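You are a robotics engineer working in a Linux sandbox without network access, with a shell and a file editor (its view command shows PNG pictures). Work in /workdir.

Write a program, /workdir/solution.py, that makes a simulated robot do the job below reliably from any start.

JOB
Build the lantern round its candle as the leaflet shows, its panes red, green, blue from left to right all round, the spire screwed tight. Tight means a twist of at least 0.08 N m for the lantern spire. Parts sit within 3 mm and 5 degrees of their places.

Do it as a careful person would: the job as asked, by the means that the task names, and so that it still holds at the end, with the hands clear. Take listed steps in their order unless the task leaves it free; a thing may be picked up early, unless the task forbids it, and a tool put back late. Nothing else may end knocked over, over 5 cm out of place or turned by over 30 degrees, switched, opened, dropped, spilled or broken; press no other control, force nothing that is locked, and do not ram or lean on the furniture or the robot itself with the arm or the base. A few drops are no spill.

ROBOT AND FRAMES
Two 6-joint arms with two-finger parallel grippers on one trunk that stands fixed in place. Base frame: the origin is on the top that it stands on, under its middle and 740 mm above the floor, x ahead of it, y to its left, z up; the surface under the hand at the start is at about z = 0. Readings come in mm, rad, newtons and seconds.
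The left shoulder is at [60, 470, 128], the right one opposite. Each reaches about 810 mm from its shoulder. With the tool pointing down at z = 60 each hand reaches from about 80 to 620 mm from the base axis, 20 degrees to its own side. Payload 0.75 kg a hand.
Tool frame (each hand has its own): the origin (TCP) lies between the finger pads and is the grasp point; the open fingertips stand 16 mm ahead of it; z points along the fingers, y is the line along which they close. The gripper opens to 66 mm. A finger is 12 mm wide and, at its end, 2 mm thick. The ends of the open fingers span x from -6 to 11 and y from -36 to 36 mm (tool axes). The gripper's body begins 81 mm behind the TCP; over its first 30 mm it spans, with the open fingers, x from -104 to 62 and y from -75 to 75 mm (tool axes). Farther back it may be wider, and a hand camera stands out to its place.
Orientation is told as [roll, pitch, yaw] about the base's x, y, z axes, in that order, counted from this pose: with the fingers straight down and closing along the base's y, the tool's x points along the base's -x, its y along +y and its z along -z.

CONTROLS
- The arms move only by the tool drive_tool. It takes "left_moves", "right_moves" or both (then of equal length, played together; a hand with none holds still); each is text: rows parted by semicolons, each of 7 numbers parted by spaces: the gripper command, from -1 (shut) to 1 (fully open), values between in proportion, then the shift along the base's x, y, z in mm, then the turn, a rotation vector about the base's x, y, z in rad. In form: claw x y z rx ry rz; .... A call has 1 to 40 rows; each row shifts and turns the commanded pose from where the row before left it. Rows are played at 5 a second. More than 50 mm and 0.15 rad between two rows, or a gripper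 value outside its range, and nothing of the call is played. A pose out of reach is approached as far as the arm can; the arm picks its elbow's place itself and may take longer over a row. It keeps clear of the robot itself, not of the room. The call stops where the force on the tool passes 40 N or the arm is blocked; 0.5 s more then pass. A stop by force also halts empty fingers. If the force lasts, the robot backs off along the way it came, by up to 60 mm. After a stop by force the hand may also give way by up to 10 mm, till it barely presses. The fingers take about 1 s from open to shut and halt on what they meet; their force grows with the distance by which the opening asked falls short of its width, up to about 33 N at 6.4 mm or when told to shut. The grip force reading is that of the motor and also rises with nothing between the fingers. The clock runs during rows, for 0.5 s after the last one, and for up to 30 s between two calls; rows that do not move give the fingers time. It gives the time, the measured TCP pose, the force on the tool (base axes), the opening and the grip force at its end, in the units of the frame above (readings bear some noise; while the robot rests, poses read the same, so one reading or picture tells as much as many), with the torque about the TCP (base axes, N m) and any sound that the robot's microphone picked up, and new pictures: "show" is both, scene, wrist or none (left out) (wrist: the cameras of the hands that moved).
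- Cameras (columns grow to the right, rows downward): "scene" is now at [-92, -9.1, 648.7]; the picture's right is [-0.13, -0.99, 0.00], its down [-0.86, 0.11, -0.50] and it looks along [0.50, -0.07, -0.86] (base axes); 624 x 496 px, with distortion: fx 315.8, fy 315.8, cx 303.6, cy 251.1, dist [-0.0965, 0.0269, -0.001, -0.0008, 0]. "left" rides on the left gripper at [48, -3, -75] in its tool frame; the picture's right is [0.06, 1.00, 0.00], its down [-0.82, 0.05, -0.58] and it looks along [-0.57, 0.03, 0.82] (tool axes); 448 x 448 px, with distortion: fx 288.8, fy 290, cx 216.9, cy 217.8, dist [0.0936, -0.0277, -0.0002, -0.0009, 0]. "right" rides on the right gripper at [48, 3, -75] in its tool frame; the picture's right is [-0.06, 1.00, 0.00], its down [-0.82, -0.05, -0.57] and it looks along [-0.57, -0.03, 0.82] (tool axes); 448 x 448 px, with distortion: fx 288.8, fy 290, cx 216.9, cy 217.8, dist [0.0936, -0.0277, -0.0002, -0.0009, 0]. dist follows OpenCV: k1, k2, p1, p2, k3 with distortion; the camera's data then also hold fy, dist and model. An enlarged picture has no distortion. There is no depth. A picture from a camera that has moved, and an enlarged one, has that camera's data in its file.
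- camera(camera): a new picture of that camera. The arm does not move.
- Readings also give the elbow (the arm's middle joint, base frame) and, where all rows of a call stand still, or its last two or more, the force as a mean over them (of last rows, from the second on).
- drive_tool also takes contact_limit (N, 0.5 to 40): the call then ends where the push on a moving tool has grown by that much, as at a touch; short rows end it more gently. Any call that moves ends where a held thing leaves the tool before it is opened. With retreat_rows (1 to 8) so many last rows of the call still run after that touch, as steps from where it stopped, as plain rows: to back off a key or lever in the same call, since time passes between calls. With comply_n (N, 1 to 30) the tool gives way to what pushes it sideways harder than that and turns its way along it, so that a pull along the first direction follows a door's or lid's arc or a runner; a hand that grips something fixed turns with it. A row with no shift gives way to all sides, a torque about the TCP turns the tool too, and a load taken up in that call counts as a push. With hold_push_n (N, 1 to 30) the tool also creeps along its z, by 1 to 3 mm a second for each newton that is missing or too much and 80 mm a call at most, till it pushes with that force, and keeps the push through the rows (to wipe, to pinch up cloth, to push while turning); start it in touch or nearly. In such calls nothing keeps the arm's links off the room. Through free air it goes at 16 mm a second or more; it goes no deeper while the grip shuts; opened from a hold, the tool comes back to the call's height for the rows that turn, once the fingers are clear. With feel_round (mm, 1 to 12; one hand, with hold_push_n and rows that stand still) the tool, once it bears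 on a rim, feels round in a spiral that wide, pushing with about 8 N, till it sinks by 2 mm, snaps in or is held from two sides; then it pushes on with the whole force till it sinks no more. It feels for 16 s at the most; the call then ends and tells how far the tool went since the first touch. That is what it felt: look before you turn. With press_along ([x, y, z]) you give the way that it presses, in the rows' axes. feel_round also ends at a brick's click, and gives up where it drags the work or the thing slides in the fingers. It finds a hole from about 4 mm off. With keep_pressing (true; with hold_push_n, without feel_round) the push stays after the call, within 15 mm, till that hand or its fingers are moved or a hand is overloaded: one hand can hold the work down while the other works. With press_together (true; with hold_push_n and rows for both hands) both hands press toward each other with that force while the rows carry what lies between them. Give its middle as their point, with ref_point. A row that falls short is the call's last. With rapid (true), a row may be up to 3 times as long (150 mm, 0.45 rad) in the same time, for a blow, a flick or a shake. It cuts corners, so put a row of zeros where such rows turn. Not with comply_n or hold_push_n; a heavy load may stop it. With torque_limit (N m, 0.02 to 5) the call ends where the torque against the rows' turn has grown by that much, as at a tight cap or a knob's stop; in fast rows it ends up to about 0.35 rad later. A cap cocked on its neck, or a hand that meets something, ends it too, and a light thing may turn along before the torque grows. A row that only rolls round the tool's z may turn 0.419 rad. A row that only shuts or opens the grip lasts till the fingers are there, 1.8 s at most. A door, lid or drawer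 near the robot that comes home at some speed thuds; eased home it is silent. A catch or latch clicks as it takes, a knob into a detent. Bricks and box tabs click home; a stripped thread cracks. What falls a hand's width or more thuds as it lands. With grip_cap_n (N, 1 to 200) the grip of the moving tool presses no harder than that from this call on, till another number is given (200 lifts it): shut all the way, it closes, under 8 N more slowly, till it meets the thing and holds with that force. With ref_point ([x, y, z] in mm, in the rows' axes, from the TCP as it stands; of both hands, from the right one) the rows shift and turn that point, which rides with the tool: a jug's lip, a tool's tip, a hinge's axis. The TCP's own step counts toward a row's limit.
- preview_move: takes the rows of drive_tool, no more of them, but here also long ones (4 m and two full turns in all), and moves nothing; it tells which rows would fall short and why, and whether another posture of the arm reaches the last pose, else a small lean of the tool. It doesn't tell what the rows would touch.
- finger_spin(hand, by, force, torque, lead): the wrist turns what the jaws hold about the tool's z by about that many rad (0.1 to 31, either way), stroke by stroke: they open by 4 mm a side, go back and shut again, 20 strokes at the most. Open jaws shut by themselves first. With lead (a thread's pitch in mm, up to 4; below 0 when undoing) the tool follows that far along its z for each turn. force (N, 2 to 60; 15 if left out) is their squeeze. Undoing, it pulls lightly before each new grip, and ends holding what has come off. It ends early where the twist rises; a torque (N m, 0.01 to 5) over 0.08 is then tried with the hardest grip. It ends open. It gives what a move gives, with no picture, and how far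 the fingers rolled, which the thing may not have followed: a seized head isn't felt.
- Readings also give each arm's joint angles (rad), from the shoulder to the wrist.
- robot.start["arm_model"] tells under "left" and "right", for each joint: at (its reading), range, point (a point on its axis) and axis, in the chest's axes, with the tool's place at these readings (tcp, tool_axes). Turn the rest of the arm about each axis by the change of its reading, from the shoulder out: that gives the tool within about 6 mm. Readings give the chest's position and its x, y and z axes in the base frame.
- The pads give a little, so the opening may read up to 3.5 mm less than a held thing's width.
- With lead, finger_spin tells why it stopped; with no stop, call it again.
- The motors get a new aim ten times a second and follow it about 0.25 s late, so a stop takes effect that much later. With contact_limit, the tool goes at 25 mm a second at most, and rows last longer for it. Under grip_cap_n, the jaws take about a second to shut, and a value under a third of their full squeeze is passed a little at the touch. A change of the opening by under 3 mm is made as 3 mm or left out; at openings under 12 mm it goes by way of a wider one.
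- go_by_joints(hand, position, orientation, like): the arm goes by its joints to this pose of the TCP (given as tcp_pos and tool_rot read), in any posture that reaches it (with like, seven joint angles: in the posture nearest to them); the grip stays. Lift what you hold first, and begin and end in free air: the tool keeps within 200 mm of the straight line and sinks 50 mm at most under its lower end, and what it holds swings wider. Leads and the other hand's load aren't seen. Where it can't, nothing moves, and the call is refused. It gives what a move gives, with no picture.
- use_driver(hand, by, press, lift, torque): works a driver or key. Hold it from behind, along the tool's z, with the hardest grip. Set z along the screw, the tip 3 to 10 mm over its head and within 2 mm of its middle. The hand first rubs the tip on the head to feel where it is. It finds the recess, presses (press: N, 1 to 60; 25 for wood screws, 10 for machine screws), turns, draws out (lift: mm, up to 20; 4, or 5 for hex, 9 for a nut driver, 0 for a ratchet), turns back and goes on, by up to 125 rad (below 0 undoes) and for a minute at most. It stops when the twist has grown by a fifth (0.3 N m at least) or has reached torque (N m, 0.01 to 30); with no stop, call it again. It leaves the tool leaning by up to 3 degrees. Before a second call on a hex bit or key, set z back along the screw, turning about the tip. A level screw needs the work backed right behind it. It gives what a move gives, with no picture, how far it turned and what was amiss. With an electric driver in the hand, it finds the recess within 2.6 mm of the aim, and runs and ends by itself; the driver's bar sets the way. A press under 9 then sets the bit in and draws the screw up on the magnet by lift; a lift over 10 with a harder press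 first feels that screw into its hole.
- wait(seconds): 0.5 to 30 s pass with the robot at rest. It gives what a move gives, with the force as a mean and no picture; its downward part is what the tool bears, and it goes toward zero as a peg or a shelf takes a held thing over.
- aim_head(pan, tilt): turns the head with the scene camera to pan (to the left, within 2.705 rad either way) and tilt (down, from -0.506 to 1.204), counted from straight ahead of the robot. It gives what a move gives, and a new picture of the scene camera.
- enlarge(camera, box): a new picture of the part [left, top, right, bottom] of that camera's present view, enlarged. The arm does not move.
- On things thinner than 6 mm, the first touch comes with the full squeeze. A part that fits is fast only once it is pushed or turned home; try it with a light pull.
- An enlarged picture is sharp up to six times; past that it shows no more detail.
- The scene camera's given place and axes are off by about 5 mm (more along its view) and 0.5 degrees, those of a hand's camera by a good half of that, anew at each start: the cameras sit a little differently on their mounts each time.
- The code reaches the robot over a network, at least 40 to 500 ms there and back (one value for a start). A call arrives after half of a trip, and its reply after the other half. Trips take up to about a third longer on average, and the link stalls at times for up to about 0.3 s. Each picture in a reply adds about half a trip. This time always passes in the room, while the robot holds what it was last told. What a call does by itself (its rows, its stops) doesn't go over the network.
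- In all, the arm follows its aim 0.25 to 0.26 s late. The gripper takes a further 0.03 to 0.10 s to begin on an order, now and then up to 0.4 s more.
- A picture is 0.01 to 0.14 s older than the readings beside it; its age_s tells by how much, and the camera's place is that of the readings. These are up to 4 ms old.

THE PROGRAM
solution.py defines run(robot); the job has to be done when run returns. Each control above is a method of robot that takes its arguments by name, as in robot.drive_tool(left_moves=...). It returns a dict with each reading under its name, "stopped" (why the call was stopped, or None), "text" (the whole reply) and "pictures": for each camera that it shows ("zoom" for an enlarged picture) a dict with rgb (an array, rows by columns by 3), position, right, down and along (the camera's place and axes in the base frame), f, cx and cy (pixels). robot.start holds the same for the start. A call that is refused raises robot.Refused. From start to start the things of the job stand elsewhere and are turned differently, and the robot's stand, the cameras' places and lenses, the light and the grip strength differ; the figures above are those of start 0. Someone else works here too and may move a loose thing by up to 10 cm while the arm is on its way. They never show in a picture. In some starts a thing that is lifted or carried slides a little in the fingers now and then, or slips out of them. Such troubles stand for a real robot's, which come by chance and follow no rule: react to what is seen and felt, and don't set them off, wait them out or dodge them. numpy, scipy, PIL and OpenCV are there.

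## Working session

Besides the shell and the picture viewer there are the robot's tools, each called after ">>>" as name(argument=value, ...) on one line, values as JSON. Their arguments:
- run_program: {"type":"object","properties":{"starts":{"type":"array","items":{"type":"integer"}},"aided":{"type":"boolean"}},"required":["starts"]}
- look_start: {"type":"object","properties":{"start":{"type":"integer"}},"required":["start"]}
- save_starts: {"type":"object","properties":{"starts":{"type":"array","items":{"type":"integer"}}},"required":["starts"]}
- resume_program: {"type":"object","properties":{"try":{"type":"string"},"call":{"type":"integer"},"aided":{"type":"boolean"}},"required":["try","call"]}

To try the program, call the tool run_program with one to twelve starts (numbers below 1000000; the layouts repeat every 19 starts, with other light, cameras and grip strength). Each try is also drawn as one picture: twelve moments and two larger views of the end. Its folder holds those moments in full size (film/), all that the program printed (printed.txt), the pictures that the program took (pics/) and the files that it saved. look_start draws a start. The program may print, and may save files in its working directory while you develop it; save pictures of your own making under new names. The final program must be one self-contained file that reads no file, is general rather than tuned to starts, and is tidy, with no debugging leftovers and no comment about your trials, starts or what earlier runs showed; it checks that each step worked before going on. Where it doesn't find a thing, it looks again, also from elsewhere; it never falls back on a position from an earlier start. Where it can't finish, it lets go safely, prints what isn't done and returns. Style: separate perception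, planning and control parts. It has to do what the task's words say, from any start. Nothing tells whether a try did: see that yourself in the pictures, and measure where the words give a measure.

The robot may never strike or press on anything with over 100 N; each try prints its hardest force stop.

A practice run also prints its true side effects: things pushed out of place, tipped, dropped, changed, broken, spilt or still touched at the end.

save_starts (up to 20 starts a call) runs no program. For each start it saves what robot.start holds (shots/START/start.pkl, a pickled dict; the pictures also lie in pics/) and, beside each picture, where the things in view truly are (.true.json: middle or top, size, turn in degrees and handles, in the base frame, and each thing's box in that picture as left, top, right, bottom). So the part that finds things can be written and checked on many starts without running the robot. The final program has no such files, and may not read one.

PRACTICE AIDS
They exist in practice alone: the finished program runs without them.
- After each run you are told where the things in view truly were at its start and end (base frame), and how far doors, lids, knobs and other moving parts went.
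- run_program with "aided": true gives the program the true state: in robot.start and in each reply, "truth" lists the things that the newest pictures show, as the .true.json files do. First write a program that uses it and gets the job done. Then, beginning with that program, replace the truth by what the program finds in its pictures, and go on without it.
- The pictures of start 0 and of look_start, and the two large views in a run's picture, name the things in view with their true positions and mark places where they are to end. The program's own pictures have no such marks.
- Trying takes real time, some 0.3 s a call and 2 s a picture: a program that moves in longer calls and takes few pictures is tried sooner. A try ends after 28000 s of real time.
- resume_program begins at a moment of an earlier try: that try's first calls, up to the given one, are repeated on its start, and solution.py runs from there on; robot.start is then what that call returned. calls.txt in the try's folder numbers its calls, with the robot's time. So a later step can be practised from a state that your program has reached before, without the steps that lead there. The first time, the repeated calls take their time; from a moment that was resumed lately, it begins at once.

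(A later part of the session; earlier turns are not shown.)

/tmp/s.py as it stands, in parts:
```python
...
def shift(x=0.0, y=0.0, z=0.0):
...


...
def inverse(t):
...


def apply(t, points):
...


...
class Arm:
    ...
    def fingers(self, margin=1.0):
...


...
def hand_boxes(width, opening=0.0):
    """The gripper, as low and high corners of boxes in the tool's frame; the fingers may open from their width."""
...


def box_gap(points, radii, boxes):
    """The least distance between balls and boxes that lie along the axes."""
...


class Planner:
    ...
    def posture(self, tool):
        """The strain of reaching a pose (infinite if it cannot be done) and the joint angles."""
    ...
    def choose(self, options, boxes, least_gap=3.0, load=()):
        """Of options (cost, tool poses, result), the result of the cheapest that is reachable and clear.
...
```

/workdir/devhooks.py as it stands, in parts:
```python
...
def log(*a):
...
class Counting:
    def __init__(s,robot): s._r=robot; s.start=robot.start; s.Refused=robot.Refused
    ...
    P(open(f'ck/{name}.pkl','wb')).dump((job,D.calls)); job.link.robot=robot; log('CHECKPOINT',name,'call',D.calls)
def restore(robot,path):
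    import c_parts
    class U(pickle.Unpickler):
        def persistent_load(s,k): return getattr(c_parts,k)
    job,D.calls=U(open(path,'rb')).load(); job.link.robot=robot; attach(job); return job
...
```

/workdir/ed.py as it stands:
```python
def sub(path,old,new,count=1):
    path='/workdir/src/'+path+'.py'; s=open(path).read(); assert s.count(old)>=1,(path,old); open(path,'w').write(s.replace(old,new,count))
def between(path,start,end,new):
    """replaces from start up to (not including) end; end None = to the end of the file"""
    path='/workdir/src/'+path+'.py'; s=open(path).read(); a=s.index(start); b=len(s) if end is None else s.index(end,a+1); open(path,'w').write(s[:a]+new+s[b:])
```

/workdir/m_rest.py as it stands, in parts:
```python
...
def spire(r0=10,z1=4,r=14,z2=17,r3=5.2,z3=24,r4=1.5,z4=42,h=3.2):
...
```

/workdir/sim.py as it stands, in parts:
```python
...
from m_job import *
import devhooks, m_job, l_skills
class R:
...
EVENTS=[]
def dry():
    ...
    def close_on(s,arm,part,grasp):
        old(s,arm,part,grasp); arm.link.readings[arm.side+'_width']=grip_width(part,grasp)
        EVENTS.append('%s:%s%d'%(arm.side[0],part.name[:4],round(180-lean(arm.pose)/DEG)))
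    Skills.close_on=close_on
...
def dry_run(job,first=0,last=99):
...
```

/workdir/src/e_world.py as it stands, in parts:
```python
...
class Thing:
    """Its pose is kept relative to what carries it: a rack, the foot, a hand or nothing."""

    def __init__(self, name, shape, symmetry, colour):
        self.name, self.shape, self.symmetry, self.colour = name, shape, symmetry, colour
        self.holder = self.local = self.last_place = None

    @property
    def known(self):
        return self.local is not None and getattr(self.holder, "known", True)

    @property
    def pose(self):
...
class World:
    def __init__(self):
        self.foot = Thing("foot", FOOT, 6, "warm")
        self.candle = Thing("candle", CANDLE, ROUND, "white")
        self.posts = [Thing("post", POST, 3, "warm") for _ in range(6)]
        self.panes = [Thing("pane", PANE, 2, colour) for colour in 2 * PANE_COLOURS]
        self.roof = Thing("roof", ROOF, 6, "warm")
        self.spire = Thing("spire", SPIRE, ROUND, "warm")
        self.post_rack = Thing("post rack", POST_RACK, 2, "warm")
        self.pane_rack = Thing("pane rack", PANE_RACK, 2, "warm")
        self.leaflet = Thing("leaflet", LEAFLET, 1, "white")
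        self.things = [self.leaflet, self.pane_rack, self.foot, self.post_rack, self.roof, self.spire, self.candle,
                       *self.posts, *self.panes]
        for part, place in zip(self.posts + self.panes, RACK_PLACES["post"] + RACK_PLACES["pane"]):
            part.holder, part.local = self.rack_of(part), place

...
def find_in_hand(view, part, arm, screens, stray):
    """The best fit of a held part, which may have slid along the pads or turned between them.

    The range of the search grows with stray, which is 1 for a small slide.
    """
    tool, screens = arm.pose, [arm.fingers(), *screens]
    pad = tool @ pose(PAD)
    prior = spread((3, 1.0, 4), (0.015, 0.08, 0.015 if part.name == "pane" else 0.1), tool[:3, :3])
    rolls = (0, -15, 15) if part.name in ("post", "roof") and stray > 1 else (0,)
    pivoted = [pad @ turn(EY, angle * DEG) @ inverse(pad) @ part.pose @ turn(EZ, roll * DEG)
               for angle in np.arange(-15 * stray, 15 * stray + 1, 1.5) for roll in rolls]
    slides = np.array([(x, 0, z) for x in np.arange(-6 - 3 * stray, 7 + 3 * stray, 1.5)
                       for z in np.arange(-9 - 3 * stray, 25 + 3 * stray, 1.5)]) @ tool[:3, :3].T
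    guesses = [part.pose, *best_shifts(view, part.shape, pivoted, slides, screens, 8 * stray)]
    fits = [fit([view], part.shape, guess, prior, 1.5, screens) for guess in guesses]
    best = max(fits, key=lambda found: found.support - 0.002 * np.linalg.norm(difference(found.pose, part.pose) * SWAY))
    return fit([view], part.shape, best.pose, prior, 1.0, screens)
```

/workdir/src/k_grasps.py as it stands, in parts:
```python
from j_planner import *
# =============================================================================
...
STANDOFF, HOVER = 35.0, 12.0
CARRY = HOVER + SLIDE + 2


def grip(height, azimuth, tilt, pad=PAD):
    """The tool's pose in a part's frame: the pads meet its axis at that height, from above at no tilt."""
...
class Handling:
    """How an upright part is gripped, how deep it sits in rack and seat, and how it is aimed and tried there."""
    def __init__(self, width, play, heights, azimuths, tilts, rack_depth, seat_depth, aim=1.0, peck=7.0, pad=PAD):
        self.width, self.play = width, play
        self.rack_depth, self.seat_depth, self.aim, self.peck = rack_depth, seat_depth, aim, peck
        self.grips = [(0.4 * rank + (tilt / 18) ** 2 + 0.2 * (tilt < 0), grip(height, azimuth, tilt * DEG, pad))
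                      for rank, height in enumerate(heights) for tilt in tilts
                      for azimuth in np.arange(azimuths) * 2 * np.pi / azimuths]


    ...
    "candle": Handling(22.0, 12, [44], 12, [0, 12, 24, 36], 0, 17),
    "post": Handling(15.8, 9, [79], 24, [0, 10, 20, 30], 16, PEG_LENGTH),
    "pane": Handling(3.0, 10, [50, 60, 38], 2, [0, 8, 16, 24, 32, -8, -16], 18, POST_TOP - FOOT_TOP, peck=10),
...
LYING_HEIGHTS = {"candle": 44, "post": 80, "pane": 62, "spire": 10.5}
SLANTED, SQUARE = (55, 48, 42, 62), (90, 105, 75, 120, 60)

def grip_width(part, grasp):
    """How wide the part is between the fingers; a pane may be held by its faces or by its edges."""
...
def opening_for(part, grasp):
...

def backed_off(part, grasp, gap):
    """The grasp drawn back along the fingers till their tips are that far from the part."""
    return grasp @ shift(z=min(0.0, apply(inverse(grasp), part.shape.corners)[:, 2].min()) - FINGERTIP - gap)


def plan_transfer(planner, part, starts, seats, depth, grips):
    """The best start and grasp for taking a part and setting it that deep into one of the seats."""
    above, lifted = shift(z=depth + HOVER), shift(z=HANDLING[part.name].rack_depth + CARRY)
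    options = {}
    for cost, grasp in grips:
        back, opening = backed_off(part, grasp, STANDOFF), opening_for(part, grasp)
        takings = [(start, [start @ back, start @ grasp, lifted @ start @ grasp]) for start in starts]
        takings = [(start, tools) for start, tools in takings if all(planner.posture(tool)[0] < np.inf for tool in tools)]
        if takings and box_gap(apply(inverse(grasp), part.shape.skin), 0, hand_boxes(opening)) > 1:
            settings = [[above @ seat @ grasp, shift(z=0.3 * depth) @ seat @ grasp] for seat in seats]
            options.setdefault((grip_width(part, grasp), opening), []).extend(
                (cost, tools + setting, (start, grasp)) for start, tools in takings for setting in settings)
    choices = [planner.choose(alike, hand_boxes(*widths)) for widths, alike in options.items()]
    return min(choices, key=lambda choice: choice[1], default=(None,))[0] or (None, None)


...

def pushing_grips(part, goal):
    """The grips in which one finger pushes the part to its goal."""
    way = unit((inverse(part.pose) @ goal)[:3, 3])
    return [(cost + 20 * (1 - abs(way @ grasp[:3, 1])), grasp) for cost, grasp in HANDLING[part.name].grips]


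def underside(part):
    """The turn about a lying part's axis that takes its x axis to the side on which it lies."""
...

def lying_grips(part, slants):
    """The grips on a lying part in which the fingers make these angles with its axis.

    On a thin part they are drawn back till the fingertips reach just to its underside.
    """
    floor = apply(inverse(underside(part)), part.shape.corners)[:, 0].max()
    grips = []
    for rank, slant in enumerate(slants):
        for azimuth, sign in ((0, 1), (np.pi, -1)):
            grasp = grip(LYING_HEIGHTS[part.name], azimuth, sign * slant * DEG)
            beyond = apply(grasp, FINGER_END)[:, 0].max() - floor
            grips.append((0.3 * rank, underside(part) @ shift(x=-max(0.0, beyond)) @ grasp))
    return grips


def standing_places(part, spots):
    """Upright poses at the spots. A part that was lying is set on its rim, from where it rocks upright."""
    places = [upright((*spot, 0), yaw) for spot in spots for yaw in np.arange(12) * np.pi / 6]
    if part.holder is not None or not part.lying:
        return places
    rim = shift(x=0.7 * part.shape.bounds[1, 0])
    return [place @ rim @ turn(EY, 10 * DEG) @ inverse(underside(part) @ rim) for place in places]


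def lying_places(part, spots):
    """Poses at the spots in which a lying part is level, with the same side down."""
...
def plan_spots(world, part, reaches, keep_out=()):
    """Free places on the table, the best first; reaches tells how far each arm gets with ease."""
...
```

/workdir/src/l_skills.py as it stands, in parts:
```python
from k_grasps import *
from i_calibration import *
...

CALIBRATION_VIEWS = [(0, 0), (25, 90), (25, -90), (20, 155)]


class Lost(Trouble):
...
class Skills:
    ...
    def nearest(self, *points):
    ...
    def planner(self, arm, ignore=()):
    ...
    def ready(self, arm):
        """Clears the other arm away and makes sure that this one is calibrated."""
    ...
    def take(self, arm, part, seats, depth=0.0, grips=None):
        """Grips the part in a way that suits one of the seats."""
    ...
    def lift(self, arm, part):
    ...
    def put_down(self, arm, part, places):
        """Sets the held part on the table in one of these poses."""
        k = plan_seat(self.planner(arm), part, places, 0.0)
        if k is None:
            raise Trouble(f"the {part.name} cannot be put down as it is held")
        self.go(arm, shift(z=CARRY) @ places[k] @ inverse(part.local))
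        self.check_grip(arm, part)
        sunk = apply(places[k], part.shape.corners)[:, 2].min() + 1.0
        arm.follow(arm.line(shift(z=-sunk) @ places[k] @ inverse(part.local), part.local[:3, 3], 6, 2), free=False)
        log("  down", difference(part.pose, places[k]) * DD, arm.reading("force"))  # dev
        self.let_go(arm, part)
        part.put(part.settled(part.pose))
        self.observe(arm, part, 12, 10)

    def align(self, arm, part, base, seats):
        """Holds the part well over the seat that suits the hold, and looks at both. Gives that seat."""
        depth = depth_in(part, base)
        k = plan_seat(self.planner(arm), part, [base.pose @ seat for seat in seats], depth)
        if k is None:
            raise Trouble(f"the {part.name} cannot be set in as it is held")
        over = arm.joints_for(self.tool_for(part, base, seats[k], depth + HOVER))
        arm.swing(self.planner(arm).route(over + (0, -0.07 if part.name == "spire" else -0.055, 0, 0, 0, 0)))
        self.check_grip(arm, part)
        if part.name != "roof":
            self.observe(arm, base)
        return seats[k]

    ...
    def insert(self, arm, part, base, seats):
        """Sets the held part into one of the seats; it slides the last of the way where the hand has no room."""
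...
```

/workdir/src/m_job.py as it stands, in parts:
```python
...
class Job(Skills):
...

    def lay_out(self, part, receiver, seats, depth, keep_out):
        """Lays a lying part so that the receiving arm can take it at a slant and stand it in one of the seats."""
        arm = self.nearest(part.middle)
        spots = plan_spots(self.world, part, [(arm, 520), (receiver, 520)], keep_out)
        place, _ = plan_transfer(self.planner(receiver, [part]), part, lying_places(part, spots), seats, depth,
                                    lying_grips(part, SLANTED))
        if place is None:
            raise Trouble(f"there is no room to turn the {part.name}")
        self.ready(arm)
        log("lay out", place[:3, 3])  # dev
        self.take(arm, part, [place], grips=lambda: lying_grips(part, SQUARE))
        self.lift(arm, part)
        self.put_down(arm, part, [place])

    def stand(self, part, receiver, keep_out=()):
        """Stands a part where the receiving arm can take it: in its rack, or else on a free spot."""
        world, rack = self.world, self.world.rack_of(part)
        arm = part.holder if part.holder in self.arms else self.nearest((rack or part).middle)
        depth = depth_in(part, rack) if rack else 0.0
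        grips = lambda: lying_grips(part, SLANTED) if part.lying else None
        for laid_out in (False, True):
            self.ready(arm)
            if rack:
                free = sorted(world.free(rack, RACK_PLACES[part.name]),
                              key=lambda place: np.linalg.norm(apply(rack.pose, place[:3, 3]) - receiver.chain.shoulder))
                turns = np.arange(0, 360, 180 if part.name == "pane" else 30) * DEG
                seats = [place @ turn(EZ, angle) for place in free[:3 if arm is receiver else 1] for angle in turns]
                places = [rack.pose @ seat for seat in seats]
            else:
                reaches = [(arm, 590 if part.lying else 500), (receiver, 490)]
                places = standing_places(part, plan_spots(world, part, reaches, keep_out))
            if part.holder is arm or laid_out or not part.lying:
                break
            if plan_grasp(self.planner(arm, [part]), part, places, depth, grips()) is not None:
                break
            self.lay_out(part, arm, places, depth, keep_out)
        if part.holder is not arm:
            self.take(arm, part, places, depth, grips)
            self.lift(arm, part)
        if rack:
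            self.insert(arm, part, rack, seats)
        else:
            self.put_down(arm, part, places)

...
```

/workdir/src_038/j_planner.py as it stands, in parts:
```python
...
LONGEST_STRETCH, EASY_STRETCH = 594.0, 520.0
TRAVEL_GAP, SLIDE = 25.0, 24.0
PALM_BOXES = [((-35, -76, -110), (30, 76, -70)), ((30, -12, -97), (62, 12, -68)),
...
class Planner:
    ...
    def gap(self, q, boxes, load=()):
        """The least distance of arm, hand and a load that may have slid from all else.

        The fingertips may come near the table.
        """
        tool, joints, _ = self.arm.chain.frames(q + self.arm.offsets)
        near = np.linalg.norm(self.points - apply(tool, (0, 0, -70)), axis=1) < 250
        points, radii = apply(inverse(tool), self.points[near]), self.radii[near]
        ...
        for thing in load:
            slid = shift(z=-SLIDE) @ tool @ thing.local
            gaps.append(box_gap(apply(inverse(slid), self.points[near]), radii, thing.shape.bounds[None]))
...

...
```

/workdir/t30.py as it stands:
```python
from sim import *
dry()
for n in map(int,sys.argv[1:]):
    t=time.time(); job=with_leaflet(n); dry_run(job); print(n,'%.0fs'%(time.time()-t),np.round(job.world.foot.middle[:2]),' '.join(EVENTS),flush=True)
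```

View /workdir/view/a.png

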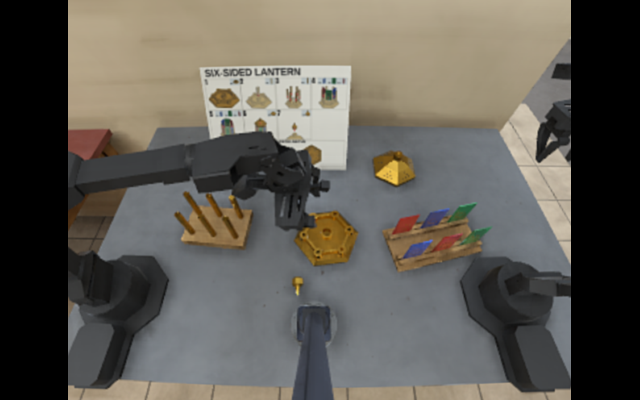

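```bash
cd /workdir; cat > /tmp/e.py <<'E'
import sys; sys.path.insert(0,'/workdir')
from ed import *
sub('e_world','''    def __init__(self, name, shape, symmetry, colour):
        self.name, self.shape, self.symmetry, self.colour = name, shape, symmetry, colour
''','''    def __init__(self, name, shape, symmetry, colour, slide=24.0):
        self.name, self.shape, self.symmetry, self.colour = name, shape, symmetry, colour
        self.slide = slide
''')
sub('e_world','''    """Its pose is kept relative to what carries it: a rack, the foot, a hand or nothing."""''','''    """Its pose is kept relative to what carries it: a rack, the foot, a hand or nothing.

    slide is how far it may slide down between the fingers while it is carried.
    """''')
sub('e_world','''Thing("post", POST, 3, "warm")''','''Thing("post", POST, 3, "warm", slide=42.0)''')
sub('e_world','''25 + 3 * stray, 1.5)''','''part.slide + 4 * stray, 1.5)''')
sub('j_planner','''TRAVEL_GAP, SLIDE = 25.0, 24.0''','''TRAVEL_GAP = 25.0''')
sub('j_planner','''shift(z=-SLIDE)''','''shift(z=-thing.slide)''')
sub('k_grasps','''CARRY = HOVER + SLIDE + 2
''','')
sub('k_grasps','''def backed_off(''','''def lift_for(part):
    """How high a part is lifted so that it is clear even if it slides in the fingers."""
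    return HANDLING[part.name].rack_depth + HOVER + part.slide


def backed_off(''')
sub('k_grasps','shift(z=HANDLING[part.name].rack_depth + CARRY)','shift(z=lift_for(part))')
sub('l_skills','shift(z=HANDLING[part.name].rack_depth + CARRY)','shift(z=lift_for(part))')
sub('l_skills','shift(z=CARRY) @ places[k]','shift(z=HOVER + part.slide) @ places[k]')
sub('l_skills','''over + (0, -0.07 if part.name == "spire" else -0.055, 0, 0, 0, 0)''','''over - (0, SHOULDER_LIFTS.get(part.name, 0.055), 0, 0, 0, 0)''')
sub('l_skills','''CALIBRATION_VIEWS = [(0, 0), (25, 90), (25, -90), (20, 155)]
''','''CALIBRATION_VIEWS = [(0, 0), (25, 90), (25, -90), (20, 155)]
SHOULDER_LIFTS = {"post": 0.08, "spire": 0.07}
''')
sub('k_grasps','Handling(15.8, 9, [79], 24,','Handling(15.8, 9, [62, 79], 24,')
sub('k_grasps','''(0.4 * rank + (tilt / 18)''','''(0.5 * rank + (tilt / 18)''')
# several places for laying out
sub('k_grasps','''    """The best start and grasp for taking a part and setting it that deep into one of the seats."""''','''    """The best grasp for taking a part at the start and setting it that deep into one of the seats, and its cost."""''')
between('k_grasps','def plan_transfer(','def pushing_grips(','''def plan_transfer(planner, part, start, seats, depth, grips):
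    """The best grasp for taking a part at a start and setting it that deep into one of the seats; and its cost."""
    above, lifted = shift(z=depth + HOVER), shift(z=lift_for(part))
    options = {}
    for cost, grasp in grips:
        opening = opening_for(part, grasp)
        taking = [start @ backed_off(part, grasp, STANDOFF), start @ grasp, lifted @ start @ grasp]
        if all(planner.posture(tool)[0] < np.inf for tool in taking):
            if box_gap(apply(inverse(grasp), part.shape.skin), 0, hand_boxes(opening)) > 1:
                options.setdefault((grip_width(part, grasp), opening), []).extend(
                    (cost, [*taking, above @ seat @ grasp, shift(z=0.3 * depth) @ seat @ grasp], grasp) for seat in seats)
    choices = [planner.choose(alike, hand_boxes(*widths)) for widths, alike in options.items()]
    return min(choices, key=lambda choice: choice[1], default=(None, np.inf))


def plan_grasp(planner, part, seats, depth=0.0, grips=None):
    """The best grasp for taking a part from where it is, or None."""
    return plan_transfer(planner, part, part.pose, seats, depth, grips or HANDLING[part.name].grips)[0]


def plan_lying_places(planner, part, spots, seats, depth):
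    """The poses at the spots from which a lying part can be taken at a slant and stood in a seat, the best first."""
    places, grips = lying_places(part, spots), lying_grips(part, SLANTED, [0])
    costs = np.array([plan_transfer(planner, part, place, seats, depth, grips)[1] for place in places])
    return [places[k] for k in np.argsort(costs) if costs[k] < costs.min() + 2.5]


''')
between('k_grasps','def lying_grips(','def standing_places(','''def lying_grips(part, slants, leans=(0, 15, -15, 27, -27)):
    """The grips on a lying part in which the fingers make these angles with its axis and lean so far aside.

    They are drawn back till the fingertips reach just to its underside.
    """
    floor = apply(inverse(underside(part)), part.shape.corners)[:, 0].max()
    grips = []
    for rank, slant in enumerate(slants):
        for aside in leans if part.name != "pane" else [0]:
            for azimuth, sign in ((0, 1), (np.pi, -1)):
                grasp = grip(LYING_HEIGHTS[part.name], azimuth + aside * DEG, sign * slant * DEG)
                half = opening_for(part, underside(part) @ grasp) / 2 + 2
                tips = np.vstack([FINGER_END + side * half * EY for side in (-1, 1)])
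                back = max(0.0, apply(grasp, tips)[:, 0].max() - floor)
                if back < 5 or not aside:
                    grips.append((0.3 * rank + abs(aside) / 12, underside(part) @ shift(x=-back) @ grasp))
    return grips


''')
sub('k_grasps','(90, 105, 75, 120, 60)','(90, 105, 75, 120, 60, 132, 48)')
between('m_job','    def lay_out(','    def stand(','''    def lay_out(self, part, receiver, seats, depth, keep_out):
        """Lays a lying part so that the receiving arm can take it at a slant and stand it in one of the seats."""
        arm = self.nearest(part.middle)
        spots = plan_spots(self.world, part, [(arm, 520), (receiver, 520)], keep_out)
        places = plan_lying_places(self.planner(receiver, [part]), part, spots, seats, depth)
        self.ready(arm)
        if plan_grasp(self.planner(arm, [part]), part, places, 0.0, lying_grips(part, SQUARE)) is None:
            places = lying_places(part, spots)
        log("lay out", len(places), spots)  # dev
        self.take(arm, part, places, grips=lambda: lying_grips(part, SQUARE))
        self.lift(arm, part)
        self.put_down(arm, part, places)

''')
sub('m_job','''        for laid_out in (False, True):
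''','''        for last_round in (False, False, True):
''')
sub('m_job','''if part.holder is arm or laid_out or not part.lying:''','''if part.holder is arm or last_round or not part.lying:''')
E
python /tmp/e.py; sed -i 's/^def restore(robot,path):/def restore(robot,path):\n    import e_world; e_world.Thing.slide=24.0/' devhooks.py; cat > t34.py <<'E'
from sim import *
dry()
r=R(); r.start={}
job=restore(r,'/workdir/runs/040_start58/ck/0.pkl'); t=time.time()
dry_run(job,0,3); print(EVENTS,time.time()-t,job.world.spire.middle)
E
python t34.py; sed -i "s/EVENTS.append('%s:%s%d'%(arm.side\[0\],part.name\[:4\],round(180-lean(arm.pose)\/DEG)))/EVENTS.append('%s:%s%d%s'%(arm.side[0],part.name[:4],round(180-lean(arm.pose)\/DEG),'h' if part.name=='post' and apply(grasp,PAD)[2]>70 else ''))/" sim.py; (python t30.py 0 1 2 4 5 > /tmp/a.txt &  python t30.py 6 7 8 10 11 > /tmp/b.txt; wait); cat /tmp/a.txt /tmp/b.txt | sed 's/r:pane//g; s/l:post/P/g'
```

```text
['l:spir14', 'l:spir35', 'r:foot0', 'l:cand0'] 18.76060199737549 [364.93 -60.13  21.  ]
0 68s [165. -20.] l:foot0 r:cand0 P10 P10 P10 P0 P0 P0 8 0 8 0 0 0 r:roof0 l:spir42 r:spir0
1 59s [185. -25.] l:spir15 l:spir35 r:foot0 l:cand0 P20 P10 P10h P0 P0 P0 0 8 0 8 0 0 r:roof0 r:spir0
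2 51s [165.  50.] l:foot0 l:cand0 P0h P0 P0h P0 P0 P0 8 0 8 8 24 24 r:roof12 l:spir28 l:spir0
4 58s [185. -25.] l:foot0 r:cand0 P10 P10 P10h P0 P0 P0 0 0 8 8 8 0 r:roof12 l:spir35 r:spir0
5 58s [260. -30.] l:foot0 r:cand12 P20 P20 P10h P0 P0 P0 8 0 0 0 8 16 r:roof0 l:spir42 r:spir0
6 50s [180. -25.] r:foot0 l:cand0 P20 P10 P10h P0 P0 P0 0 0 8 0 8 0 r:roof0 l:spir44 r:spir0
7 50s [185. -25.] r:foot0 l:cand0 P10 P10 P10 P0 P0 P0 8 8 0 0 0 8 r:roof12 l:spir42 r:spir0
8 53s [180. -25.] l:cand0 l:spir28 r:foot0 l:cand0 P10h P10 P0 P0 P0 P0 0 0 0 8 8 0 r:roof0 r:spir0
10 56s [165.  15.] l:cand0 l:foot0 l:cand0 P10 P0 P10 P0 P0 P0 0 8 16 8 8 0 r:roof12 l:spir28 l:spir0
11 49s [175. -25.] l:spir48 r:foot0 l:cand0 P20h P10 P0 P10 P10 P0 8 0 0 0 8 8 r:roof0 r:spir0
```

```bash
cd /workdir; sed -i 's/Handling(15.8, 9, \[62, 79\], 24,/Handling(15.8, 9, [62, 70, 79], 24,/' src/k_grasps.py; sed -i 's/apply(grasp,PAD)\[2\]>70/apply(grasp,PAD)[2]>72/' sim.py; (python t30.py 2 6 > /tmp/a.txt &  python t30.py 8 11 > /tmp/b.txt; wait); cat /tmp/a.txt /tmp/b.txt | sed 's/r:pane//g; s/l:post/P/g'
```

```text
2 59s [165.  50.] l:foot0 l:cand0 P0 P0 P0 P0 P0 P0 8 0 8 8 24 24 r:roof12 l:spir28 l:spir0
6 52s [180. -25.] r:foot0 l:cand0 P20 P10 P10 P0 P0 P0 0 0 8 0 8 0 r:roof0 l:spir44 r:spir0
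8 59s [180. -25.] l:cand0 l:spir28 r:foot0 l:cand0 P10 P10 P0 P0 P0 P0 0 0 0 8 8 0 r:roof0 r:spir0
11 52s [175. -25.] l:spir48 r:foot0 l:cand0 P10 P10 P0 P10 P10 P0 8 0 0 0 8 8 r:roof0 r:spir0
```

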